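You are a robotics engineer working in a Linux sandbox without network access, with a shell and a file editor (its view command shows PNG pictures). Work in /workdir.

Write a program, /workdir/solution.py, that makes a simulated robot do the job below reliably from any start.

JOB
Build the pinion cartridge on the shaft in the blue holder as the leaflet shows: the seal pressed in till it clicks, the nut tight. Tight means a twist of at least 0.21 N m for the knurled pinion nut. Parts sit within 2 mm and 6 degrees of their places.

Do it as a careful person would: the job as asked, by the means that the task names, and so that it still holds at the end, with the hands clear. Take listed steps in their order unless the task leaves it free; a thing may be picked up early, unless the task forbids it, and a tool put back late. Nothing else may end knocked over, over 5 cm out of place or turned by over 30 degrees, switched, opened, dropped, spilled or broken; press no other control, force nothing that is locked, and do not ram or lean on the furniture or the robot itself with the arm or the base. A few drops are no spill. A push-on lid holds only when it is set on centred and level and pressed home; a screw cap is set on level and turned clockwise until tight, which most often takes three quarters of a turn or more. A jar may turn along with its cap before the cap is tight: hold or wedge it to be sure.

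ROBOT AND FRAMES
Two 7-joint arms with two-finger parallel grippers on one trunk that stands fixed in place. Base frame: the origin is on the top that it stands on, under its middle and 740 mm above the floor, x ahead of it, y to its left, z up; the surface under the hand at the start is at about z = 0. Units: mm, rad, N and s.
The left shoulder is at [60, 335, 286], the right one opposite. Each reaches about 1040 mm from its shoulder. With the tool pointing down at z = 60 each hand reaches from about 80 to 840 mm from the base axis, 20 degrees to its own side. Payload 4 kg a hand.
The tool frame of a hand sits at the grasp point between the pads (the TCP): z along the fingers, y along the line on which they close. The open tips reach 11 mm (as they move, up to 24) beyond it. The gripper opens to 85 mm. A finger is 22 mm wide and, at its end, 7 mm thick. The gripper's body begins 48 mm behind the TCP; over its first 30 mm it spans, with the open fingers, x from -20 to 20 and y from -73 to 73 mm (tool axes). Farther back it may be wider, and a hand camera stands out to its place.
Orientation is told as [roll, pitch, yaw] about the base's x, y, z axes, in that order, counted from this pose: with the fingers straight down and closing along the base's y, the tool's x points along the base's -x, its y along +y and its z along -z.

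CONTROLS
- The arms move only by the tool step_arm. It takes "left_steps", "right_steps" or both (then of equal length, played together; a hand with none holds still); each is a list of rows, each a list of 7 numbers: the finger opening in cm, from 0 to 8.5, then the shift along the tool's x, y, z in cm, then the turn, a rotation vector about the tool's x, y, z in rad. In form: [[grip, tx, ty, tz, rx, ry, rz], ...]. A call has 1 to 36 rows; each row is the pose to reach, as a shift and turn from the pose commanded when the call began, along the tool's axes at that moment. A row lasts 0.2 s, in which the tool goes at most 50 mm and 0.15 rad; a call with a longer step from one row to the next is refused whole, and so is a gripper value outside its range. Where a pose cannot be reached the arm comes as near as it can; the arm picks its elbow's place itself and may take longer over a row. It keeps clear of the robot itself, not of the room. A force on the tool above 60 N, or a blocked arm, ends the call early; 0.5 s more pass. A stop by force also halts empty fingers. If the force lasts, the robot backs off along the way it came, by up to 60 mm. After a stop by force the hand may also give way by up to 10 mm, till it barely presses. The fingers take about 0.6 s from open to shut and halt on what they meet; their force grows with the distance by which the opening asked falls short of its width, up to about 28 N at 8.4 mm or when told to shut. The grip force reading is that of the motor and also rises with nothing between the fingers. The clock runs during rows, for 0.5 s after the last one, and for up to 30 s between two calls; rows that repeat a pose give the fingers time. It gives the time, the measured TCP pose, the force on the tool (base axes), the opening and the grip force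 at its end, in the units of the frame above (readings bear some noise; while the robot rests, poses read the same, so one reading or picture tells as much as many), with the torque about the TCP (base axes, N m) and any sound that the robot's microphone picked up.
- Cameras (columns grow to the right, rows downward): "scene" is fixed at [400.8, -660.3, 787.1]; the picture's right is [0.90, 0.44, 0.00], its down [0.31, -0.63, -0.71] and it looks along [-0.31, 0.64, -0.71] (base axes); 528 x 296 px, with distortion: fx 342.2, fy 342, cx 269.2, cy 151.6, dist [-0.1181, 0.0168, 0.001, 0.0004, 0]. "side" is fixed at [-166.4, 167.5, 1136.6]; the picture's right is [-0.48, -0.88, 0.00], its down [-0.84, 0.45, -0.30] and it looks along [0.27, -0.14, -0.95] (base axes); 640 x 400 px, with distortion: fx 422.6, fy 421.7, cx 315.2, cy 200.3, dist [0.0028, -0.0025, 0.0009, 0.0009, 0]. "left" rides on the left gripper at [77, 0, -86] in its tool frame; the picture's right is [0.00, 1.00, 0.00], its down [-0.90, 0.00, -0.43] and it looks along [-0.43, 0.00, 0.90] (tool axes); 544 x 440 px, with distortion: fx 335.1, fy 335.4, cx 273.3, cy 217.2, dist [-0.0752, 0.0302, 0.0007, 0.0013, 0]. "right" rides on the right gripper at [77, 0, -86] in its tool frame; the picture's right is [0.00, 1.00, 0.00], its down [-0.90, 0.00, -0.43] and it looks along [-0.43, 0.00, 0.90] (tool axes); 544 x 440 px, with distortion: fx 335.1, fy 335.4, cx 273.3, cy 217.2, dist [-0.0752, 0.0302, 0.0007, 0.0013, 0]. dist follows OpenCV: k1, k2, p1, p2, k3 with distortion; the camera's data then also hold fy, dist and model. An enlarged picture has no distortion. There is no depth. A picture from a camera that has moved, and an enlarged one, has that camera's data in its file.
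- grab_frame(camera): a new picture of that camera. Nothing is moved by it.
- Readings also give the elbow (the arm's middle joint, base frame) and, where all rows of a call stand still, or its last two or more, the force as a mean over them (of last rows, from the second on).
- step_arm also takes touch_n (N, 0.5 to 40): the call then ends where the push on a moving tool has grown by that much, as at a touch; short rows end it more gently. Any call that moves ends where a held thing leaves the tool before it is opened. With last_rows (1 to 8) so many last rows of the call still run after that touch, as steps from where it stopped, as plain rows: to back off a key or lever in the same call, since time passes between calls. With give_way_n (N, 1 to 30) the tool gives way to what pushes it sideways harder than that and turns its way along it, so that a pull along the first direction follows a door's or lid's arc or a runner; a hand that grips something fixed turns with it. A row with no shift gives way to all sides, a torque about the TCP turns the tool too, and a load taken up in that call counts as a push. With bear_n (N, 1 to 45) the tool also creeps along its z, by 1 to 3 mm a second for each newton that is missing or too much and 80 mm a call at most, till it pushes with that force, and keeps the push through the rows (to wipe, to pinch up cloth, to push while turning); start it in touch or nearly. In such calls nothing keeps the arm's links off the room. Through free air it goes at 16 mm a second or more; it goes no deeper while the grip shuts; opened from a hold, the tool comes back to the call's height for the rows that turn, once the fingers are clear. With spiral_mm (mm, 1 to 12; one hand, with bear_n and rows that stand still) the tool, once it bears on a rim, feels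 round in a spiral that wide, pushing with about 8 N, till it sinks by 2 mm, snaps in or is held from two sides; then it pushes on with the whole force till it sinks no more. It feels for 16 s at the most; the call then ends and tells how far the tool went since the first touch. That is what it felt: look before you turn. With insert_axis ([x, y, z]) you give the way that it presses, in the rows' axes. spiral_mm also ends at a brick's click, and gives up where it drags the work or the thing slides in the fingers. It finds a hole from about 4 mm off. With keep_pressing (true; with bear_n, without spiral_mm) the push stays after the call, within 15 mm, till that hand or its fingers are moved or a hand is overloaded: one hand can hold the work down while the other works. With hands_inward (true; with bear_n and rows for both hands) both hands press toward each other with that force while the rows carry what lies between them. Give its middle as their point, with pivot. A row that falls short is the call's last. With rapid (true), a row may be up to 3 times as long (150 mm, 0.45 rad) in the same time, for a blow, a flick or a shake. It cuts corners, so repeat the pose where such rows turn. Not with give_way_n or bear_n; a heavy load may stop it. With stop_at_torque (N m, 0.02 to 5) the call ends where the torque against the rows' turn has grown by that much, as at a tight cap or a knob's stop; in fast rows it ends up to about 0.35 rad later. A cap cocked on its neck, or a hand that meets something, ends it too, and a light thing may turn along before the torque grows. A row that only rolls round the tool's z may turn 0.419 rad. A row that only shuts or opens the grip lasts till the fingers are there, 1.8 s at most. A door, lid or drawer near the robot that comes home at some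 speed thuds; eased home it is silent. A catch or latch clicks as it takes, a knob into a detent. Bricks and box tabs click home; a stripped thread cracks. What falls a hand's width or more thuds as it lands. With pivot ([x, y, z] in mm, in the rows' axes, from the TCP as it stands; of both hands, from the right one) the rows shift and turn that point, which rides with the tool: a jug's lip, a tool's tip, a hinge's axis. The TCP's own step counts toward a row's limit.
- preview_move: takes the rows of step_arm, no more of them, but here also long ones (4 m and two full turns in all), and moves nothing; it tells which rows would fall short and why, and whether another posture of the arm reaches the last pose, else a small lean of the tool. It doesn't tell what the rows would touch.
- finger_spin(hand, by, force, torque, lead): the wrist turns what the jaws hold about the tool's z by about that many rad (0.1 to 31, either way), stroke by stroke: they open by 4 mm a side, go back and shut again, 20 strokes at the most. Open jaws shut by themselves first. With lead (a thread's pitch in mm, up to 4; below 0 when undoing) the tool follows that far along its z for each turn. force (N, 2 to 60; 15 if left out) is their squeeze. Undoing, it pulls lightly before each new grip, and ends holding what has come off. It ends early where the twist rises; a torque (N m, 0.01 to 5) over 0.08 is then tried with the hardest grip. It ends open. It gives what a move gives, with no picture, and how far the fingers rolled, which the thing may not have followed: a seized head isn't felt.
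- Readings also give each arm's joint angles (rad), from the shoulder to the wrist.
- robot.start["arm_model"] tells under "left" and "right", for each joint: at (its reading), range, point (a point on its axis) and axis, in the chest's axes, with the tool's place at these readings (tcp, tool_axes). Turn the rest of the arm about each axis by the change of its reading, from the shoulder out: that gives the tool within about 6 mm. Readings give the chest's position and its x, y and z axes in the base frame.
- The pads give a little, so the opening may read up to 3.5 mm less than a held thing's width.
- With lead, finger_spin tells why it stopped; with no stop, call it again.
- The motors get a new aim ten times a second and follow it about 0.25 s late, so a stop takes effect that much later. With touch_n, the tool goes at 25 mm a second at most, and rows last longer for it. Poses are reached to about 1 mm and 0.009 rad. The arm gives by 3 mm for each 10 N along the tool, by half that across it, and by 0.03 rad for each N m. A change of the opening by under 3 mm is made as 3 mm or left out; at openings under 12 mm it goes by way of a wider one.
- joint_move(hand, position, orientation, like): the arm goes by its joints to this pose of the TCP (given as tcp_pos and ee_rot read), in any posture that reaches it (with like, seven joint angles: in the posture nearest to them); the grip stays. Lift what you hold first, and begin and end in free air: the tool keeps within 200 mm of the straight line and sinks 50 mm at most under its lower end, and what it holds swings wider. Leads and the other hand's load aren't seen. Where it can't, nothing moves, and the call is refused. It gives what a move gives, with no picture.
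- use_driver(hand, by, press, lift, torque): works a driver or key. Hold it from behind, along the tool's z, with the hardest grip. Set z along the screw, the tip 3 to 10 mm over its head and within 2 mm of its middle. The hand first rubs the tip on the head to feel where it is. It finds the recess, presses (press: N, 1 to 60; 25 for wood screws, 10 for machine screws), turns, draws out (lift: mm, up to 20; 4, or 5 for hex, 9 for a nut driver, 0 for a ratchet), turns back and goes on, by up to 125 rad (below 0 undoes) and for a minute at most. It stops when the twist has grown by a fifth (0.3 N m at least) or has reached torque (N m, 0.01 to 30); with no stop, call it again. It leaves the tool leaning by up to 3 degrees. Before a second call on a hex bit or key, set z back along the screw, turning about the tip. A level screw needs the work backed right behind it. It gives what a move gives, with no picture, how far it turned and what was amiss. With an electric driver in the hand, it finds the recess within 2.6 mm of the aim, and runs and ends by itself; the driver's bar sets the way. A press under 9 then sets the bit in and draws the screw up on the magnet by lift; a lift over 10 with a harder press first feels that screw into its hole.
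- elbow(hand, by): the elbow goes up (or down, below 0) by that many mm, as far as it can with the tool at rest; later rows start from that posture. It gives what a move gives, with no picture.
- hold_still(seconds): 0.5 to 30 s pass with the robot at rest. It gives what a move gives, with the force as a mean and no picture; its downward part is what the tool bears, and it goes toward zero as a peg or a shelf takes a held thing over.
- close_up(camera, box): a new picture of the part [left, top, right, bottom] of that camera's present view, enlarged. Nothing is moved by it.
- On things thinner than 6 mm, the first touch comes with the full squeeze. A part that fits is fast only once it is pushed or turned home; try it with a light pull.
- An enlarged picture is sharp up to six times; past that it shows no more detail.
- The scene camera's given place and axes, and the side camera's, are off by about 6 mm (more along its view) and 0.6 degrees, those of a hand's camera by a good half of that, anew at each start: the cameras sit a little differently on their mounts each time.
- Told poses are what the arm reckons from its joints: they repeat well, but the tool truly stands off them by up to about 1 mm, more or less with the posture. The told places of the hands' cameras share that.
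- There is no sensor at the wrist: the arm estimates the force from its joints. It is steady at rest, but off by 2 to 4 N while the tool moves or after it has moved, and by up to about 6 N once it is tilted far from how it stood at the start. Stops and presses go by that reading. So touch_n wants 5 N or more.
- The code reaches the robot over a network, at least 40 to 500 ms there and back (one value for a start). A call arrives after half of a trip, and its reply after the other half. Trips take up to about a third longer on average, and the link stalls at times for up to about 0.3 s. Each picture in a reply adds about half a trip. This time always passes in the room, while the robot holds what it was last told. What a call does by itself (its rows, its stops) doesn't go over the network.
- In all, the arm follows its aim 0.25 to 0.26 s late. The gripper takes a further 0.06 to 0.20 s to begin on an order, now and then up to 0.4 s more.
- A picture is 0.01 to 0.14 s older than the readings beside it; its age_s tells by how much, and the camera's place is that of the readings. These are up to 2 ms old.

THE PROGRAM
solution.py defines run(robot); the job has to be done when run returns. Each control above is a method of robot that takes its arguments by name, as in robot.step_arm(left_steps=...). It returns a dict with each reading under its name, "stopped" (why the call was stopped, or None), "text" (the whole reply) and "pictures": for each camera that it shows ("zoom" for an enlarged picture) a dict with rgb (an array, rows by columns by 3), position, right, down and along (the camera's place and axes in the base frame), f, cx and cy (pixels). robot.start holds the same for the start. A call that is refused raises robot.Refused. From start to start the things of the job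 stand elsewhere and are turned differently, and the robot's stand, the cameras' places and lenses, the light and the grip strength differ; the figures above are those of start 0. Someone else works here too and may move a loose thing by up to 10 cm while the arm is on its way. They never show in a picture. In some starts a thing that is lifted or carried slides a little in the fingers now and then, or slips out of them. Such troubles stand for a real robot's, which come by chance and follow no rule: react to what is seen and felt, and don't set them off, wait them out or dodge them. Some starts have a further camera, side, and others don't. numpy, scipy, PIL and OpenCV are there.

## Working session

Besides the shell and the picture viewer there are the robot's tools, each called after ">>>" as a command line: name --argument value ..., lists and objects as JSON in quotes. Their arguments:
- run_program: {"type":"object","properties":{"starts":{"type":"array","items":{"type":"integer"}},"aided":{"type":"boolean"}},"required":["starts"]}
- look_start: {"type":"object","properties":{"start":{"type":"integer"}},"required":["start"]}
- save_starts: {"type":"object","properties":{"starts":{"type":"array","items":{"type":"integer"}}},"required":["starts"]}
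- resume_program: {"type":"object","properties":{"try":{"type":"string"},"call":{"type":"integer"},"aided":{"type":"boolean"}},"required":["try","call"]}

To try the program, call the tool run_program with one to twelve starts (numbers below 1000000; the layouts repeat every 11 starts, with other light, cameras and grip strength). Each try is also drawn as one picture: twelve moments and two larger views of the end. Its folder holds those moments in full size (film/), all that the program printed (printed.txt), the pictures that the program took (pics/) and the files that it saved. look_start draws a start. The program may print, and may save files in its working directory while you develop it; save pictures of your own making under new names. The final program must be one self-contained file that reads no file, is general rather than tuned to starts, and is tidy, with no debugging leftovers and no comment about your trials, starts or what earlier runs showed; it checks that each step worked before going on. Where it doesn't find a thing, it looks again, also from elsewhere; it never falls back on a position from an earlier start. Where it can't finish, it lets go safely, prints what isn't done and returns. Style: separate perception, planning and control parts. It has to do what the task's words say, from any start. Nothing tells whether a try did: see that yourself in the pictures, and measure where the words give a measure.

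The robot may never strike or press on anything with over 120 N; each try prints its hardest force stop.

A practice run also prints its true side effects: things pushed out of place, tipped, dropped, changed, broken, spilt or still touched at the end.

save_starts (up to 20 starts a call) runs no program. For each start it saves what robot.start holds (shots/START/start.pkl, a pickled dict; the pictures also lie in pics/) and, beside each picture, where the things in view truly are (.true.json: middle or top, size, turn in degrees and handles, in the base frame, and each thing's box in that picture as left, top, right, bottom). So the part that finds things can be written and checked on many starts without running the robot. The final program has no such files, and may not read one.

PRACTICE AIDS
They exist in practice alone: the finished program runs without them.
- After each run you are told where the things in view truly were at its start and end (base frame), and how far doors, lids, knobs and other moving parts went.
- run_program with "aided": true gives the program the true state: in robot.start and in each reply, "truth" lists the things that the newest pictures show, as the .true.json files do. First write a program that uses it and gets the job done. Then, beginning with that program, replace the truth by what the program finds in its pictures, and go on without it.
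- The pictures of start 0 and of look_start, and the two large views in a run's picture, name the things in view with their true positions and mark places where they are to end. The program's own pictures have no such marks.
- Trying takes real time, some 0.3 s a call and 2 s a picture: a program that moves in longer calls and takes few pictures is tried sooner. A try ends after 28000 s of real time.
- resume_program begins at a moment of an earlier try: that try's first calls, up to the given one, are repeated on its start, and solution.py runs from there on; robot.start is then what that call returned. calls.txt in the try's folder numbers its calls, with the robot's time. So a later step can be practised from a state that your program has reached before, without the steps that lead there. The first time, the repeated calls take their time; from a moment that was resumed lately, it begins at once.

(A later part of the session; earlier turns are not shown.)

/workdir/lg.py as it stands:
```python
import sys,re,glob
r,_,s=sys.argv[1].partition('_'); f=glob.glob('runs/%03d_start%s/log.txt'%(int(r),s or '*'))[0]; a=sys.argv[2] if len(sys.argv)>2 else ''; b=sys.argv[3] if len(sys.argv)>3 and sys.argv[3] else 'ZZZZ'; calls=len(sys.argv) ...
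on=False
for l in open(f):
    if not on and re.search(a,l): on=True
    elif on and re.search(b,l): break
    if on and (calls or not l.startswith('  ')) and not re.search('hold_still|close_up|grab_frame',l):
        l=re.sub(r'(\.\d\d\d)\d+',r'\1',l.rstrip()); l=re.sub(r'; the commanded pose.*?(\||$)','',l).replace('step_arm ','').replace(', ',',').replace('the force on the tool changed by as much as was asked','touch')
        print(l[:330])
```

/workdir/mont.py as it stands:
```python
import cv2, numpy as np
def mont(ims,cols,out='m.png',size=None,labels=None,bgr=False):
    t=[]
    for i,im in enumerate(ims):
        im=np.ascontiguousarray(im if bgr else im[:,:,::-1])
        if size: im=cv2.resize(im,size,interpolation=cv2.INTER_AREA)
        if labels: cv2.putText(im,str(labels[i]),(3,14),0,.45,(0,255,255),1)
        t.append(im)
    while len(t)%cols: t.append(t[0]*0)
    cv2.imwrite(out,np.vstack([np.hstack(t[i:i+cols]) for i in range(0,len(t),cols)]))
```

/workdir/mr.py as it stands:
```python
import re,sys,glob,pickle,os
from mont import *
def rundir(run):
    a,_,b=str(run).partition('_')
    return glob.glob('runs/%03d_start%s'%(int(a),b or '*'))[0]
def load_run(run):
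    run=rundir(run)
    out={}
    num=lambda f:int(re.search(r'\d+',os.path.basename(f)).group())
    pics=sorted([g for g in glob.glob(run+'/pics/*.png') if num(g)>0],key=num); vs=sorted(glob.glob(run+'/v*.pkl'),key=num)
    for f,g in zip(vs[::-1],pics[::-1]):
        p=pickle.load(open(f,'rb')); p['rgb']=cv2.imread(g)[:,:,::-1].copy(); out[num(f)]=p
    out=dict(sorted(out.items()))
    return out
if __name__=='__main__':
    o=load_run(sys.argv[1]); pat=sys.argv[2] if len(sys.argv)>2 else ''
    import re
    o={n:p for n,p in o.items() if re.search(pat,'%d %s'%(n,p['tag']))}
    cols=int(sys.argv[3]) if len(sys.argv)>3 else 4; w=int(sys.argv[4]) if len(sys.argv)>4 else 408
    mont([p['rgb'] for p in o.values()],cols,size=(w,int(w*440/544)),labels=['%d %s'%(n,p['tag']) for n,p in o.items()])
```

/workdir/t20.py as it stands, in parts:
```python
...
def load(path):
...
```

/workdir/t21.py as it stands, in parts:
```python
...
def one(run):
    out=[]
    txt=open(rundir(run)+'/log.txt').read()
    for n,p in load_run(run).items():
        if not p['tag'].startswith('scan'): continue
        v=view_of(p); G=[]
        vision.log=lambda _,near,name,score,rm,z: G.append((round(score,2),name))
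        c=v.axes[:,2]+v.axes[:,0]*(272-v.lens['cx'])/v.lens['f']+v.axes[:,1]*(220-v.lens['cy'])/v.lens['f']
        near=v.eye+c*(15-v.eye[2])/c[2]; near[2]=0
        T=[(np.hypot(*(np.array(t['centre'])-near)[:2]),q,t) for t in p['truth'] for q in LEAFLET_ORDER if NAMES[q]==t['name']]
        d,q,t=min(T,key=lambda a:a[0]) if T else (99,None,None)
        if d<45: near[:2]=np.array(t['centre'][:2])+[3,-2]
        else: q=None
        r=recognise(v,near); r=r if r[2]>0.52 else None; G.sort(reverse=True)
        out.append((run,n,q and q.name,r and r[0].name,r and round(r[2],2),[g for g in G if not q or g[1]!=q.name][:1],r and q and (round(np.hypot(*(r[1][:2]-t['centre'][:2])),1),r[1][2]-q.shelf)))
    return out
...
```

```bash
cd /workdir && python3 lg.py 39_139 'DONE fit the washer' '' c | head -60; echo; cat runs/039_start139/printed.txt
```

```text
===== DONE fit the washer ck 13 call 437 t 765.7 cpu 57
   438 right  t 768.2 [357.6,-328.2,658.5] [0.271,-0.415,-0.602] F [-1.4,0.1,1.8] w 46.0 0.0
   439 joint_move left  t 771.3 [384.4,85.4,422.0] [0.221,0.099,-1.55] F [1.5,-1.5,-1.2] w 44.5 0.0
   440 joint_move left  t 774.4 [357.2,329.3,659.8] [0.347,-0.354,-0.808] F [1.2,-1.6,0.7] w 44.5 0.1
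   441 joint_move right  t 776.8 [459.6,8.3,472.6] [0.272,0.068,-0.265] F [0.2,-2.3,0.2] w 46.0 0.1
   442 joint_move right  t 779.4 [209.7,287.2,193.2] [-0.003,0.522,-0.178] F [-0.3,-1.7,2.0] w 46.0 0.0
   443 joint_move right  t 781.0 [210.3,286.8,83.5] [-0.001,0.523,-0.178] F [-0.6,-2.7,0.2] w 46.0 0.0
pick right -0.175 0.524 0.338 [1.09,1.1,0.0,0.88,-0.51,1.36,2.03]
    truth 445 [[198.0,291.0,8.0],92.0,0,[0.0,16.0]]
loose [198.13,290.65,-0.82] 0.96 [0.990,0.920]
   446 right  t 783.9 [206.7,289.3,49.9] [-0.003,0.522,-0.178] F [-1.2,-3.2,-0.3] w 46.0 0.1
   447 right {'touch_n': 6.0} t 785.7 [205.8,289.5,28.7] [-0.003,0.522,-0.178] F [0.1,-2.6,1.3] w 45.5 0.0
    truth 449 [[198.0,291.0,8.0],92.0,0,[0.0,16.0]]
loose [198.16,290.86,-0.06] 0.969 [0.990,0.939]
   450 right  t 788.9 [206.0,289.5,28.9] [-0.002,0.522,-0.178] F [0.0,-2.8,1.4] w 31.2 35.8
   451 right  t 791.0 [205.9,289.0,44.0] [-0.002,0.522,-0.178] F [0.0,-1.8,-0.1] w 31.2 35.7
   452 right  t 793.2 [211.0,287.0,83.6] [-0.002,0.522,-0.178] F [-0.8,-2.4,-1.4] w 31.2 35.9
   453 joint_move right  t 794.6 [211.5,287.4,134.3] [-0.002,0.52,-0.178] F [-1.3,-1.6,-1.1] w 31.2 35.6
   454 joint_move right  t 796.7 [211.8,195.6,156.4] [0.007,0.522,0.051] F [-1.8,-3.4,2.1] w 13.5 0.1 heard: thud | stopped (right hand): the held thing left the tool
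TROUBLE fit the nut the nut slipped out of the fingers
   455 right  t 798.3 [211.3,196.4,154.8] [0.005,0.524,0.049] F [-2.9,-3.1,1.4] w 45.5 0.0
   456 right  t 799.5 [211.5,196.9,193.5] [0.007,0.522,0.049] F [-1.8,-2.5,0.3] w 45.5 0.1
   457 right  t 801.4 [211.4,196.9,193.3] [0.007,0.524,0.049] F [-1.8,-2.4,0.7] w 85.3 0.0
   458 joint_move right  t 803.0 [278.3,180.4,264.4] [0.003,0.319,0.232] F [-0.3,-0.8,-0.1] w 85.3 0.1
    truth 460 [[193.0,209.0,16.0],71.0,90,[-6.0,38.0]]
survey right [233.71,170.63,371.75] None
   461 joint_move right  t 806.8 [231.3,130.2,309.5] [0.006,0.449,0.132] F [-0.4,-2.7,0.7] w 85.3 0.1
    truth 463 [[193.0,209.0,16.0],71.0,90,[-6.0,38.0]]
survey right [200.77,127.69,420.96] None
    truth 464 [[193.0,209.0,16.0],71.0,90,[-6.0,38.0]]
recognise [155.88,-79.27,0.0] oil slinger 0.571 [0.560,0.819] 0.299
   465 joint_move right  t 813.4 [216.7,-87.6,278.4] [0.003,0.478,0.527] F [-1.6,-1.8,0.4] w 85.3 0.0
    truth 467 [[193.0,209.0,16.0],71.0,90,[-6.0,38.0]]
survey right [192.6,-100.55,391.72] None
   468 joint_move right  t 818.1 [339.3,63.0,301.3] [0.0,0.238,0.292] F [-0.6,-0.8,-0.3] w 85.3 0.1
    truth 470 [[193.0,209.0,16.0],71.0,90,[-6.0,38.0]]
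survey right [287.37,47.82,405.32] None
   471 left  t 822.0 [357.5,329.2,659.2] [0.345,-0.353,-0.808] F [1.4,-1.1,-2.7] w 84.8 0.2
   472 joint_move right  t 825.1 [325.5,-328.9,464.0] [0.005,0.003,-0.595] F [-0.4,-0.1,0.4] w 85.3 0.0
   473 joint_move left  t 828.4 [287.0,307.2,307.6] [-0.002,0.409,-0.487] F [2.1,3.1,1.4] w 84.8 0.1
    truth 475 [[193.0,209.0,16.0],71.0,90,[-6.0,38.0]]
survey left [252.11,326.06,421.01] None
   476 joint_move right  t 832.9 [282.8,-186.4,294.4] [-0.005,0.309,-0.661] F [-0.8,-0.9,1.7] w 85.3 0.0
    truth 478 [[193.0,209.0,16.0],71.0,90,[-6.0,38.0]]
survey right [246.96,-157.19,402.09] None
   479 joint_move right  t 837.1 [236.5,-113.9,298.8] [0.003,0.527,-0.162] F [-0.8,-2.4,0.1] w 85.3 0.1
    truth 481 [[193.0,209.0,16.0],71.0,90,[-6.0,38.0]]
survey right [214.87,-109.82,413.51] None
    truth 482 [[193.0,209.0,16.0],71.0,90,[-6.0,38.0]]
recognise [150.97,16.76,0.0] oil slinger 0.64 [0.5,0.839] 11.181
   483 joint_move right  t 844.0 [138.1,121.7,346.5] [0.002,0.002,0.854] F [-1.8,-0.4,0.1] w 85.3 0.0
   484 joint_move right  t 845.8 [-11.1,146.6,305.4] [0.002,0.288,1.262] F [-0.9,0.0,1.2] w 85.3 0.1
    truth 486 [[193.0,209.0,16.0],71.0,90,[-6.0,38.0]]
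survey right [-25.96,100.31,412.09] None
    truth 487 [[193.0,209.0,16.0],71.0,90,[-6.0,38.0]]
   488 joint_move left  t 851.3 [325.6,328.7,463.8] [0.0,-0.003,-0.539] F [2.3,2.0,-1.8] w 84.8 0.1
   489 joint_move right  t 855.2 [306.2,-149.4,270.2] [0.002,0.483,0.208] F [-0.9,-1.4,1.3] w 85.3 0.0
    truth 491 [[193.0,209.0,16.0],71.0,90,[-6.0,38.0]]
survey right [279.72,-154.13,383.96] None
   492 joint_move right  t 859.6 [208.5,-114.9,283.5] [0.0,0.667,-0.501] F [-0.3,-3.6,-0.3] w 85.3 0.0

Trying to fit the nut: the nut slipped out of the fingers.
Trying to fit the nut: it was not found.
Trying to fit the nut: it was not found.
Trying to fit the nut: it was not found.
Trying to fit the nut: no arm can get there.
Trying to fit the nut: no arm can get there.
Trying to fit the nut: no arm can get there.
Trying to fit the nut: no arm can get there.
Not done: fit the nut, tighten the nut.
```

```bash
cd /workdir && python3 lg.py 39_140 'DONE fit the washer' '' c | head -70; echo; cat runs/039_start140/printed.txt
```

```text
===== DONE fit the washer ck 13 call 373 t 525.2 cpu 51
   374 right  t 527.8 [124.9,30.1,194.7] [-0.005,0.522,-0.002] F [1.3,1.4,2.4] w 47.2 0.0
   375 joint_move right  t 530.0 [322.1,201.7,82.9] [0.0,0.524,-0.869] F [1.0,2.7,1.3] w 47.2 0.0
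pick right -0.873 0.524 0.295 [0.85,0.85,-0.0,1.46,-0.7,0.88,1.89]
    truth 377 [[315.0,205.0,8.0],98.0,0,[0.0,16.0]]
loose [314.98,204.77,-0.08] 0.866 [0.939,0.790]
   378 right  t 532.2 [320.4,197.9,49.8] [0.002,0.524,-0.867] F [0.1,3.2,2.0] w 47.2 0.1
   379 right {'touch_n': 6.0} t 533.8 [320.3,198.5,28.1] [0.002,0.524,-0.867] F [1.0,2.4,1.3] w 47.2 0.0
    truth 381 [[315.0,205.0,8.0],98.0,0,[0.0,16.0]]
loose [315.43,204.8,0.17] 0.932 [0.939,0.920]
   382 right  t 536.4 [320.4,198.4,28.6] [0.002,0.522,-0.873] F [2.2,4.3,1.3] w 31.9 33.1
   383 right  t 538.4 [320.1,198.3,43.7] [0.002,0.522,-0.873] F [0.0,1.8,1.7] w 31.9 33.9
   384 right  t 540.4 [321.7,201.9,83.3] [0.002,0.522,-0.873] F [1.0,2.1,0.9] w 31.9 33.9
   385 joint_move right  t 541.9 [263.3,179.2,127.2] [0.033,0.522,-0.573] F [-1.4,2.9,4.2] w 14.5 0.0 stopped (right hand): the held thing left the tool
TROUBLE fit the nut the nut slipped out of the fingers
   386 right  t 543.3 [265.6,177.5,124.3] [0.03,0.517,-0.585] F [0.6,2.2,2.6] w 46.4 0.0
   387 right  t 544.5 [265.9,177.4,195.4] [0.032,0.515,-0.584] F [0.0,2.4,1.3] w 46.4 0.1
   388 right  t 546.3 [265.8,177.5,195.0] [0.03,0.516,-0.584] F [0.2,2.3,1.5] w 85.3 0.1
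   389 joint_move right  t 548.3 [334.0,97.4,284.3] [0.002,0.593,-0.477] F [-0.5,1.8,2.8] w 85.3 0.1
    truth 391 [[265.0,148.0,8.0],-115.0,180,[0.0,16.0]]
survey right [320.86,107.3,396.08] None
    truth 392 [[265.0,148.0,8.0],-115.0,180,[0.0,16.0]]
recognise [265.29,147.57,0.0] spacer sleeve 0.551 [0.589,0.519] -0.158
recognise [265.29,147.57,0.0] nut 0.916 [0.959,0.930] 3.598
   393 right  t 553.2 [334.0,97.5,284.5] [0.0,0.593,-0.477] F [-0.2,1.8,2.8] w 46.4 0.0
   394 joint_move right  t 555.5 [273.3,150.2,82.9] [-0.004,0.527,0.351] F [0.9,0.5,2.3] w 46.4 0.1
pick right 0.349 0.524 0.353 [0.98,1.05,0.0,1.01,-0.3,1.53,2.59]
    truth 396 [[265.0,148.0,8.0],-115.0,180,[0.0,16.0]]
loose [265.56,147.97,-0.12] 0.914 [0.879,0.949]
   397 right  t 557.8 [273.4,150.5,50.2] [-0.002,0.527,0.349] F [1.8,1.5,3.4] w 46.4 0.1
   398 right {'touch_n': 6.0} t 559.4 [272.9,150.9,28.6] [-0.004,0.527,0.349] F [2.7,0.4,2.7] w 46.0 0.0
    truth 400 [[265.0,148.0,8.0],-115.0,180,[0.0,16.0]]
loose [265.49,148.0,-1.0] 0.938 [0.930,0.949]
   401 right  t 561.8 [273.1,151.0,29.0] [-0.004,0.527,0.349] F [3.2,0.1,2.8] w 30.9 34.2
   402 right  t 563.9 [273.0,151.2,43.5] [-0.004,0.527,0.349] F [0.6,1.5,1.9] w 30.9 33.8
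   403 right  t 565.9 [273.4,150.5,83.2] [-0.002,0.525,0.349] F [1.2,1.4,1.3] w 30.9 33.8
   404 joint_move right  t 568.0 [126.0,35.7,244.0] [-0.002,0.525,0.782] F [3.2,-0.5,-0.1] w 30.9 34.1
   405 joint_move right  t 569.1 [125.9,35.8,193.8] [-0.002,0.524,0.782] F [1.1,-0.4,0.5] w 30.9 33.2
mount 0.785 0.099 [1.22,0.61,0.0,1.53,-0.21,1.49,2.78]
   406 right  t 571.0 [125.8,35.8,169.8] [-0.002,0.525,0.782] F [0.8,0.1,1.9] w 30.9 34.2
    truth 408 [[120.0,30.0,149.0],-91.0,180,[141.0,157.0]]
held [0.11,0.32,-1.05] [-0.1,0.24] 0.916 tip [119.93,30.01,132.01] 0.962
miss [-0.15,-0.26,-0.0] 0.0
   409 right {'touch_n': 6.0} t 574.1 [125.7,36.1,157.4] [-0.002,0.525,0.782] F [2.1,-0.5,-0.4] w 30.9 34.1
down 127.506 wanted 127.5 [2.1,-0.5,-0.4]
    truth 411 [[120.0,30.0,137.0],-91.0,180,[129.0,145.0]]
held [0.23,0.34,-3.93] [-0.24,0.36] 0.831 tip [119.97,30.28,132.04] 0.994
   412 right  t 578.7 [128.2,27.6,156.9] [-0.002,0.52,-0.312] F [0.3,2.4,2.9] w 30.9 33.8
   413 right  t 579.9 [128.2,27.5,157.2] [-0.002,0.52,-0.312] F [0.7,2.3,3.7] w 46.4 0.0
   414 right  t 580.7 [128.0,27.2,177.6] [0.0,0.52,-0.312] F [-0.5,1.3,1.9] w 46.4 0.0
    truth 416 [[120.0,30.0,130.0],-153.0,180,[122.0,138.0]]
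   417 right  t 582.6 [128.1,27.1,195.2] [0.0,0.52,-0.312] F [0.7,2.3,2.1] w 46.4 0.1
inspect nut tip [120.05,29.79,132.0] 4.25 0.017 [-0.23,0.03,-0.0]
on shaft 0.897 [-0.16,0.29,-4.05]
   418 right  t 584.4 [128.3,27.2,194.9] [-0.002,0.52,-0.312] F [0.7,2.7,2.1] w 27.3 0.1
   419 joint_move right  t 585.3 [124.8,28.8,195.6] [0.0,0.52,-0.265] F [1.1,0.9,2.1] w 27.3 0.1
   420 right  t 586.1 [124.8,27.7,178.1] [-0.002,0.522,-0.267] F [1.4,1.4,2.7] w 27.3 0.1
   421 right {'touch_n': 6.0} t 587.3 [124.6,28.6,166.7] [0.0,0.522,-0.266] F [0.3,0.8,2.4] w 27.3 0.1
TROUBLE fit the nut it is not on the shaft
   422 right  t 588.2 [124.9,28.4,195.1] [0.0,0.52,-0.266] F [0.5,0.8,2.2] w 27.3 0.1
   423 right  t 590.0 [124.8,28.5,194.7] [0.0,0.522,-0.266] F [0.5,0.4,2.2] w 85.3 0.0
   424 joint_move right  t 591.0 [118.8,30.4,184.6] [-0.002,0.522,-0.266] F [0.5,1.8,3.8] w 85.3 0.1
    truth 426 [[120.0,30.0,130.0],-153.0,180,[122.0,138.0]]
   427 right  t 592.9 [118.7,30.0,195.0] [0.002,0.52,-0.266] F [0.1,-0.1,2.0] w 85.3 0.0
inspect nut tip [119.85,29.93,132.0] 25.25 0.025 [-0.23,0.03,-0.0]
on shaft 0.784 [-0.43,0.33,-3.82]
   428 joint_move right  t 595.4 [266.8,-50.7,291.0] [0.0,0.559,-0.492] F [0.3,0.6,1.9] w 85.3 0.0
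    truth 430 [[120.0,30.0,130.0],-153.0,180,[122.0,138.0]]
survey right [250.08,-38.61,401.62] None
    truth 431 [[120.0,30.0,130.0],-153.0,180,[122.0,138.0]]

Trying to fit the nut: the nut slipped out of the fingers.
Trying to fit the nut: it is not on the shaft.
Trying to fit the nut: it is not on the shaft.
Trying to fit the nut: it is not on the shaft.
Trying to fit the nut: it is not on the shaft.
Trying to fit the nut: it is not on the shaft.
Trying to fit the nut: it is not on the shaft.
Trying to fit the nut: it is not on the shaft.
Not done: fit the nut, tighten the nut.Traceback (most recent call last):
  File "/workdir/lg.py", line 9, in <module>
    print(l[:330])
    ~~~~~^^^^^^^^^
BrokenPipeError: [Errno 32] Broken pipe
```

```bash
cd /workdir && grep -H "TROUBLE" runs/035_*/log.txt runs/039_*/log.txt | sed 's/runs\///; s/\/log.txt//' | cut -c1-170 | awk '{k=$0; c[k]++; if(c[k]==1) o[++n]=k} END{for(i=1;i<=n;i++) print c[o[i]], o[i]}'
```

```text
1 035_start121:TROUBLE fit the small bearing cup the shaft's tip did not show clearly
1 035_start121:TROUBLE fit the drive flange it is no longer where it was
1 035_start122:TROUBLE fit the brass shim the fingers closed to 20 mm, which is not its width
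1 035_start122:TROUBLE fit the brass shim the brass shim slipped out of the fingers
6 035_start122:TROUBLE fit the brass shim no arm can get there
1 035_start123:TROUBLE fit the oil slinger the fingers closed to 24 mm, which is not its width
3 035_start123:TROUBLE fit the oil slinger it was not found
3 035_start123:TROUBLE fit the oil slinger the fingers met something on the way down
1 035_start123:TROUBLE fit the oil slinger the fingers closed to 25 mm, which is not its width
1 035_start125:TROUBLE fit the large bearing cone the large bearing cone slipped out of the fingers
1 035_start125:TROUBLE fit the small bearing cup it sat too high and was nudged down
1 035_start125:TROUBLE fit the drive flange the drive flange slipped out of the fingers
1 035_start127:TROUBLE fit the spacer sleeve it is no longer where it was
1 035_start127:TROUBLE fit the oil seal it does not sit in the fingers as it should
1 035_start127:TROUBLE fit the oil seal it is no longer where it was
6 035_start127:TROUBLE fit the oil seal it was not found
1 035_start128:TROUBLE fit the small bearing cup it sat too high and was nudged down
1 035_start128:TROUBLE fit the small bearing cup it was not found
8 035_start128:TROUBLE fit the small bearing cone it sat too high and was nudged down
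1 035_start129:TROUBLE fit the small bearing cup it sat too high and was nudged down
1 035_start130:TROUBLE fit the large bearing cone it is no longer where it was
1 035_start131:TROUBLE fit the large bearing cone it is no longer where it was
8 035_start131:TROUBLE fit the small bearing cone it sat too high and was nudged down
1 039_start132:TROUBLE fit the large bearing cone the large bearing cone slipped out of the fingers
6 039_start133:TROUBLE fit the large bearing cone no arm can get there
2 039_start133:TROUBLE fit the large bearing cone the left hand did not get to its aim: None
1 039_start134:TROUBLE find the holder and the parts not everything was found
1 039_start134:TROUBLE fit the large bearing cone it is no longer where it was
7 039_start136:TROUBLE fit the large bearing cone the large bearing cone slipped out of the fingers
1 039_start136:TROUBLE fit the large bearing cone it is no longer where it was
2 039_start137:TROUBLE fit the brass shim the shaft's tip did not show clearly
7 039_start137:TROUBLE fit the large bearing cone the large bearing cone slipped out of the fingers
1 039_start137:TROUBLE fit the large bearing cone it is no longer where it was
1 039_start139:TROUBLE fit the nut the nut slipped out of the fingers
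3 039_start139:TROUBLE fit the nut it was not found
4 039_start139:TROUBLE fit the nut no arm can get there
1 039_start140:TROUBLE fit the nut the nut slipped out of the fingers
7 039_start140:TROUBLE fit the nut it is not on the shaft
1 039_start141:TROUBLE fit the bearing cage it is no longer where it was
1 039_start141:TROUBLE fit the small bearing cone it could not be centred on the shaft
1 039_start141:TROUBLE fit the drive flange the drive flange slipped out of the fingers
1 039_start142:TROUBLE find the holder and the parts not everything was found
3 039_start142:TROUBLE fit the brass shim the shaft's tip did not show clearly
1 039_start142:TROUBLE fit the large bearing cup the large bearing cup slipped out of the fingers
1 039_start143:TROUBLE fit the small bearing cone it is no longer where it was
```

```bash
cd /workdir && for f in runs/03[1-9]_*/log.txt; do grep -n -B0 "slipped out" $f | while IFS=: read n rest; do echo "== $f $rest"; sed -n "$((n-1))p" $f | cut -c1-200; sed -n "$((n+1)),$((n+14))p" $f | grep -m1 truth; done; done 2>/dev/null | grep -v "13[67]" | head -90
```

```text
== runs/031_start120/log.txt TRY 0 44 3.5 : dz -0.2 w 43.2 dz 0.1 F 0.7 gf 31.8 lift 43.2 FAILED one slipped out of the fingers
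   246 step_arm left  t 310.3 [192.1, -166.9, 40.0] [-0.002, -0.007, -0.872] F [0.1, -1.2, -1.5] w 25.6 0.0 stopped in row 5 (left hand): the held thing left the tool; the commanded pose is now the me
    truth 249 [[195.0, -172.0, 8.0], 74.0, 0, [0.0, 16.0]]
== runs/032_start112/log.txt TRY 0 50 -1.5 : dz 0.0 w 49.6 dz 1.6 F 2.9 gf 30.4 lift 49.6 shake 49.6 FAILED one slipped out of the fingers
   262 step_arm left  t 297.9 [253.2, -33.8, 38.6] [0.005, -0.002, 0.874] F [-0.6, 0.4, 1.3] w 32.0 0.3 stopped in row 8 (left hand): the held thing left the tool; the commanded pose is now the measur
    truth 265 [[253.0, -34.0, 8.0], 83.0, 0, [0.0, 16.0]]
== runs/032_start112/log.txt 
== runs/032_start112/log.txt TRY 5 50 -1.0 : dz -0.179 w 49.2 dz 1.621 F 2.1 gf 30.9 lift 49.2 FAILED one slipped out of the fingers
   287 step_arm left  t 323.7 [253.9, -41.5, 42.7] [-0.002, 0.086, 1.218] F [-0.6, 0.1, 1.8] w 32.0 0.0 stopped in row 4 (left hand): the held thing left the tool; the commanded pose is now the measur
    truth 290 [[253.0, -35.0, 8.0], 80.0, 0, [0.0, 16.0]]
== runs/032_start116/log.txt TRY 5 50 -1.0 : dz -0.579 w 49.6 dz 1.221 F 4.1 gf 28.4 lift 49.6 FAILED one slipped out of the fingers
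   288 step_arm left  t 372.4 [157.4, -96.5, 52.6] [0.003, 0.087, 0.522] F [-0.9, -0.6, 2.1] w 31.8 0.0 stopped in row 4 (left hand): the held thing left the tool; the commanded pose is now the measur
    truth 291 [[161.0, -90.0, 8.0], 80.0, 0, [0.0, 16.0]]
== runs/033_start112/log.txt TRY 28 43 6 : -0.133 w 42.4 0.367 F 0.2 30.9 lift 25.6 FAILED one slipped out of the fingers
   48 step_arm left  t 62.0 [245.4, -28.1, 43.6] [0.001, 0.488, -2.094] F [-0.2, 1.9, 1.9] w 24.8 0.1 stopped in row 2 (left hand): the held thing left the tool; the commanded pose is now the measured
    truth 51 [[253.0, -17.0, 8.0], 78.0, 0, [0.0, 16.0]]
== runs/033_start112/log.txt 
== runs/033_start112/log.txt TRY 28 43 6 : -0.233 w 42.4 0.267 F -0.5 30.7 FAILED one slipped out of the fingers
   124 step_arm left  t 144.7 [249.4, -21.9, 40.7] [0.007, 0.484, -2.271] F [-0.9, 0.4, 0.2] w 24.8 0.2 stopped in row 1 (left hand): the held thing left the tool; the commanded pose is now the measur
    truth 127 [[258.0, -11.0, 8.0], 73.0, 0, [0.0, 16.0]]
== runs/033_start112/log.txt 
== runs/033_start112/log.txt TRY -20 43 5 : 0.118 w 43.2 0.018 F 0.2 30.6 lift 25.2 FAILED one slipped out of the fingers
   187 step_arm left  t 210.0 [259.8, -10.6, 41.4] [0.005, -0.349, -2.272] F [-1.8, -0.5, -0.8] w 24.8 0.0 stopped in row 1 (left hand): the held thing left the tool; the commanded pose is now the mea
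    truth 190 [[255.0, -17.0, 8.0], 79.0, 0, [0.0, 16.0]]
== runs/033_start112/log.txt 
== runs/033_start112/log.txt TRY 28 43 6 : -0.333 w 42.4 0.067 F 1.9 30.2 FAILED one slipped out of the fingers
   198 step_arm left  t 224.9 [252.2, -22.9, 40.9] [0.007, 0.485, -2.094] F [0.1, 1.3, 0.8] w 24.8 0.2 stopped in row 1 (left hand): the held thing left the tool; the commanded pose is now the measure
    truth 201 [[259.0, -12.0, 8.0], 79.0, 0, [0.0, 16.0]]
== runs/033_start112/log.txt 
== runs/033_start112/log.txt TRY 20 42 7 : -0.761 w 41.6 0.539 F 0.8 31.2 FAILED one slipped out of the fingers
   221 step_arm left  t 248.5 [257.7, -20.6, 39.7] [0.002, 0.347, -1.743] F [-1.0, -0.2, 1.2] w 23.6 0.2 stopped in row 1 (left hand): the held thing left the tool; the commanded pose is now the measu
    truth 224 [[260.0, -7.0, 8.0], 78.0, 0, [0.0, 16.0]]
== runs/033_start112/log.txt 
== runs/033_start112/log.txt TRY 28 43 6 : -0.433 w 42.4 -0.033 F 0.3 30.6 FAILED one slipped out of the fingers
   349 step_arm left  t 393.8 [265.4, -3.8, 40.0] [-0.002, 0.485, 0.173] F [-0.8, -0.4, -1.6] w 25.2 0.1 stopped in row 1 (left hand): the held thing left the tool; the commanded pose is now the measu
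    truth 352 [[250.0, -7.0, 8.0], 77.0, 0, [0.0, 16.0]]
== runs/033_start116/log.txt TRY 20 43 5.5 : -0.282 w 42.5 0.118 F 1.1 27.9 lift 42.5 FAILED one slipped out of the fingers
    truth 104 [[173.0, -84.0, 8.0], 80.0, 0, [0.0, 16.0]]
== runs/033_start116/log.txt 
== runs/033_start116/log.txt TRY 20 42 7 : 0.039 w 42.2 -0.161 F -2.4 27.5 lift 42.2 FAILED one slipped out of the fingers
   388 step_arm left  t 516.1 [162.4, -85.8, 44.9] [0.0, 0.349, -2.967] F [-1.5, -1.2, 3.6] w 24.4 0.0 stopped in row 4 (left hand): the held thing left the tool; the commanded pose is now the measure
== runs/033_start120/log.txt TRY 28 43 6 : -0.133 w 42.0 0.867 F 0.1 31.9 FAILED one slipped out of the fingers
   49 step_arm left  t 66.2 [195.1, -176.6, 40.2] [0.0, 0.487, -0.523] F [1.7, -1.1, 5.3] w 25.6 0.2 stopped in row 1 (left hand): the held thing left the tool; the commanded pose is now the measured 
    truth 52 [[183.0, -169.0, 8.0], 82.0, 0, [0.0, 16.0]]
== runs/033_start120/log.txt 
== runs/033_start120/log.txt TRY 8 43.3 4 : -0.222 w 42.8 0.278 F 0.9 31.7 lift 42.8 FAILED one slipped out of the fingers
    truth 64 [[184.0, -175.0, 8.0], 82.0, 0, [0.0, 16.0]]
== runs/033_start120/log.txt 
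== runs/033_start120/log.txt TRY 28 43 6 : -0.133 w 42.0 0.667 F 0.8 31.6 FAILED one slipped out of the fingers
   202 step_arm left  t 252.4 [189.0, -170.2, 40.4] [0.0, 0.485, 1.047] F [1.1, 0.5, -0.1] w 25.2 0.3 stopped in row 1 (left hand): the held thing left the tool; the commanded pose is now the measured
    truth 205 [[182.0, -183.0, 8.0], 86.0, 0, [0.0, 16.0]]
== runs/035_start122/log.txt TROUBLE fit the brass shim the brass shim slipped out of the fingers
   75 step_arm left  t 100.2 [39.0, -115.6, 82.0] [0.002, 0.522, -0.092] F [-1.4, 0.5, -1.2] w 20.3 0.0 stopped in row 7 (left hand): the held thing left the tool; the commanded pose is now the measur
    truth 81 [[27.0, -141.0, 12.0], 81.0, 162, [3.0, 21.0]]
== runs/035_start125/log.txt TROUBLE fit the large bearing cone the large bearing cone slipped out of the fingers
   95 joint_move left  t 143.5 [184.9, -327.3, 194.5] [-0.009, 0.037, 1.843] F [-0.3, -0.7, -1.3] w 25.5 0.0 stopped (left hand): the held thing left the tool; the commanded pose is now the measured o
    truth 101 [[180.0, -330.0, 47.0], -135.0, 0, [39.0, 55.0]]
== runs/035_start125/log.txt 
== runs/035_start125/log.txt TROUBLE fit the drive flange the drive flange slipped out of the fingers
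   371 joint_move left  t 563.4 [234.2, -484.8, 105.8] [-0.003, 0.522, 1.594] F [-1.2, -0.7, -0.1] w 38.0 0.0 stopped (left hand): the held thing left the tool; the commanded pose is now the measured 
    truth 377 [[235.0, -501.0, 13.0], -91.0, 0, [0.0, 25.0]]
== runs/039_start132/log.txt TROUBLE fit the large bearing cone the large bearing cone slipped out of the fingers
   80 joint_move right  t 140.7 [202.1, 62.9, 121.7] [0.009, 0.042, -1.216] F [-0.2, -1.3, 0.6] w 25.2 0.0 stopped (right hand): the held thing left the tool; the commanded pose is now the measured on
    truth 86 [[201.0, 57.0, 8.0], -59.0, 0, [0.0, 16.0]]
   87 step_arm left  t 146.4 [139.4, -232.4, 40.1] [0.002, 0.038, 2.449] F [0.7, -0.4, 0.0] w 24.8 0.2 stopped in row 7 (left hand): the held thing left the tool; the commanded pose is now the measure
    truth 93 [[141.0, -234.0, 8.0], -96.0, 0, [0.0, 16.0]]
   104 step_arm left  t 171.8 [140.1, -233.0, 40.0] [-0.002, 0.035, 2.445] F [1.4, -0.5, 0.8] w 24.8 0.0 stopped in row 7 (left hand): the held thing left the tool; the commanded pose is now the measu
    truth 110 [[140.0, -236.0, 8.0], -95.0, 0, [0.0, 16.0]]
   121 step_arm left  t 197.7 [140.2, -235.7, 40.4] [0.0, 0.038, 2.443] F [0.3, 0.2, -0.6] w 24.8 0.0 stopped in row 7 (left hand): the held thing left the tool; the commanded pose is now the measured
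    truth 127 [[141.0, -238.0, 8.0], -95.0, 0, [0.0, 16.0]]
   142 step_arm left  t 236.0 [140.8, -236.8, 40.0] [-0.004, 0.035, 2.447] F [0.4, -0.2, -0.5] w 24.8 0.1 stopped in row 6 (left hand): the held thing left the tool; the commanded pose is now the meas
    truth 148 [[142.0, -239.0, 8.0], -96.0, 0, [0.0, 16.0]]
   175 step_arm left  t 288.9 [152.0, -172.0, 40.1] [0.0, 0.036, 2.446] F [0.9, -1.1, 1.5] w 24.8 0.2 stopped in row 6 (left hand): the held thing left the tool; the commanded pose is now the measured
    truth 181 [[152.0, -177.0, 8.0], -97.0, 0, [0.0, 16.0]]
   192 step_arm left  t 314.2 [151.4, -176.5, 40.1] [0.0, 0.033, 2.444] F [1.8, -0.6, -0.5] w 24.8 0.2 stopped in row 7 (left hand): the held thing left the tool; the commanded pose is now the measure
    truth 198 [[151.0, -179.0, 8.0], -96.0, 0, [0.0, 16.0]]
   209 step_arm left  t 338.2 [151.2, -178.4, 40.0] [0.003, 0.035, 2.62] F [1.0, -1.2, 1.2] w 24.8 0.2 stopped in row 6 (left hand): the held thing left the tool; the commanded pose is now the measure
   153 step_arm left  t 268.2 [261.5, 37.7, 40.2] [0.0, 0.035, -0.175] F [-0.2, 0.9, 1.2] w 24.8 0.0 stopped in row 7 (left hand): the held thing left the tool; the commanded pose is now the measured 
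    truth 159 [[261.0, 37.0, 8.0], 46.0, 0, [0.0, 16.0]]
   184 step_arm left  t 324.8 [307.6, -12.0, 40.2] [0.0, 0.039, 0.171] F [1.1, -1.1, 1.2] w 24.8 0.1 stopped in row 6 (left hand): the held thing left the tool; the commanded pose is now the measured 
    truth 190 [[307.0, -15.0, 8.0], 43.0, 0, [0.0, 16.0]]
   201 step_arm left  t 353.9 [308.1, -14.8, 40.1] [-0.003, 0.037, 0.176] F [-0.6, -0.1, 0.5] w 24.8 0.0 stopped in row 6 (left hand): the held thing left the tool; the commanded pose is now the measu
    truth 207 [[307.0, -19.0, 8.0], 43.0, 0, [0.0, 16.0]]
   218 step_arm left  t 383.0 [308.0, -19.1, 40.2] [-0.002, 0.038, -0.173] F [-0.2, 0.8, 1.5] w 25.2 0.9 stopped in row 7 (left hand): the held thing left the tool; the commanded pose is now the measu
    truth 224 [[306.0, -18.0, 8.0], 46.0, 0, [0.0, 16.0]]
   238 step_arm left  t 416.8 [307.0, -17.9, 40.4] [0.0, 0.035, 0.176] F [1.2, 0.5, 0.5] w 24.8 0.1 stopped in row 7 (left hand): the held thing left the tool; the commanded pose is now the measured o
    truth 244 [[307.0, -21.0, 8.0], 43.0, 0, [0.0, 16.0]]
   255 step_arm left  t 447.3 [308.0, -20.2, 40.3] [0.001, 0.037, 0.178] F [0.9, 0.0, 0.4] w 24.8 0.0 stopped in row 7 (left hand): the held thing left the tool; the commanded pose is now the measured
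    truth 261 [[307.0, -23.0, 8.0], 43.0, 0, [0.0, 16.0]]
   272 step_arm left  t 476.6 [308.9, -22.5, 40.3] [-0.004, 0.035, 0.351] F [0.3, 0.8, 0.9] w 25.2 0.1 stopped in row 6 (left hand): the held thing left the tool; the commanded pose is now the measure
```

View /workdir/start0/pics/000_side.png

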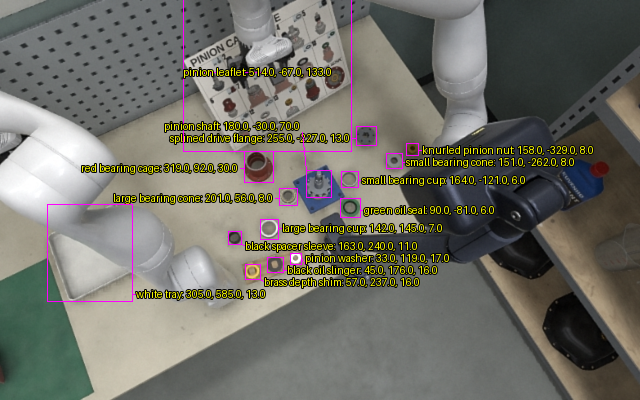

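```bash
cd /workdir && for f in runs/039_start14[12]/log.txt; do grep -n "slipped out" $f | while IFS=: read n rest; do echo "== $f $rest"; sed -n "$((n-5)),$((n-1))p" $f | cut -c1-170; sed -n "$((n+1)),$((n+14))p" $f | grep -m1 truth; done; done; ls runs/039_start140 | head -20; python3 - <<'E'
import json
d=json.load(open('/workdir/shots/0/pics/000_side.true.json'))
print(json.dumps(d)[:1500])
E
```

```text
== runs/039_start141/log.txt TROUBLE fit the drive flange the drive flange slipped out of the fingers
   402 close_up {'camera': 'right', 'box': [156, 204, 407, 407]} sight_loose drive flange
    truth 402 [[13.0, 117.0, 13.0], 118.0, 0, [0.0, 25.0]]
loose [14.38, 116.98, -0.17] 0.765 [0.5799999833106995, 0.949999988079071]
   403 step_arm right  t 703.4 [19.1, 118.1, 35.8] [-0.001, 0.525, 0.351] F [-0.6, 1.9, 0.4] w 55.1 28.9 
   404 step_arm right  t 705.4 [18.9, 117.9, 50.3] [-0.003, 0.526, 0.349] F [0.1, 0.8, 0.6] w 38.4 0.1 stopped in row 7 (right hand): the held thing left the tool; the co
    truth 410 [[11.0, 117.0, 13.0], 127.0, 0, [0.0, 25.0]]
== runs/039_start142/log.txt TROUBLE fit the large bearing cup the large bearing cup slipped out of the fingers
   267 close_up {'camera': 'left', 'box': [170, 202, 384, 376]} sight_loose large bearing cup
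    truth 267 [[225.0, -259.0, 7.0], 89.0, 0, [0.0, 13.0]]
loose [225.08, -259.41, 0.79] 0.949 [0.9800000190734863, 0.9100000262260437]
   268 step_arm left  t 424.1 [222.4, -258.2, 24.7] [0.004, 0.52, 2.793] F [-0.7, 0.8, -0.9] w 51.9 26.7 
   269 step_arm left  t 426.0 [222.1, -258.3, 39.9] [0.004, 0.52, 2.794] F [-0.6, 1.0, -2.1] w 33.9 0.0 stopped in row 7 (left hand): the held thing left the tool; the co
    truth 275 [[225.0, -258.0, 7.0], 88.0, 0, [0.0, 13.0]]
calls.txt
ck_1.pk
ck_10.pk
ck_11.pk
ck_12.pk
ck_13.pk
ck_2.pk
ck_3.pk
ck_4.pk
ck_5.pk
ck_6.pk
ck_7.pk
ck_8.pk
ck_9.pk
film
film.png
log.txt
pics
printed.txt
solution.py
{"time_s": 0.0, "things": [{"name": "brass depth shim", "centre": [57.0, 237.0, 16.0], "size": [38.0, 38.0, 1.0], "yaw": -101.0, "tilt": 0, "foot_top_z": [15.0, 16.0], "box": [245, 264, 260, 279]}, {"name": "large bearing cone", "centre": [201.0, 56.0, 8.0], "size": [50.0, 50.0, 16.0], "yaw": -56.0, "tilt": 0, "foot_top_z": [0.0, 16.0], "box": [279, 188, 297, 205]}, {"name": "large bearing cup", "centre": [142.0, 145.0, 7.0], "size": [52.0, 52.0, 13.0], "yaw": -68.0, "tilt": 0, "foot_top_z": [0.0, 13.0], "box": [260, 219, 278, 239]}, {"name": "black spacer sleeve", "centre": [163.0, 240.0, 11.0], "size": [33.0, 33.0, 22.0], "yaw": -126.0, "tilt": 0, "foot_top_z": [0.0, 22.0], "box": [228, 231, 241, 244]}, {"name": "red bearing cage", "centre": [319.0, 92.0, 30.0], "size": [82.0, 82.0, 59.0], "yaw": -87.0, "tilt": 0, "foot_top_z": [0.0, 59.0], "box": [244, 151, 273, 182]}, {"name": "small bearing cup", "centre": [164.0, -121.0, 6.0], "size": [47.0, 47.0, 12.0], "yaw": -93.0, "tilt": 0, "foot_top_z": [0.0, 12.0], "box": [341, 171, 358, 187]}, {"name": "small bearing cone", "centre": [151.0, -262.0, 8.0], "size": [45.0, 45.0, 15.0], "yaw": -102.0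, "tilt": 0, "foot_top_z": [0.0, 15.0], "box": [386, 153, 402, 168]}, {"name": "black oil slinger", "centre": [45.0, 176.0, 16.0], "size": [42.0, 42.0, 2.0], "yaw": -101.0, "tilt": 0, "foot_top_z": [15.0, 17.0], "box": [267, 257, 283, 272]}, {"name": "splined drive flange", "centre": [255.0, -227.0, 13.0], "size": [56.0, 56.0, 25.0], "ya
```

```bash
cd /workdir && python3 - <<'E'
from mr import *
a=load_run('39_139'); b=load_run('39_140')
ims=[a[445]['rgb'],a[460]['rgb'],b[377]['rgb'],b[396]['rgb'],b[392]['rgb'],b[408]['rgb']]
mont(ims,3,size=(544,440),labels=['139 upright','139 side','140 upright','140 flipped','140 flipped far','140 held flipped'])
E
```

```text
(no output)
```

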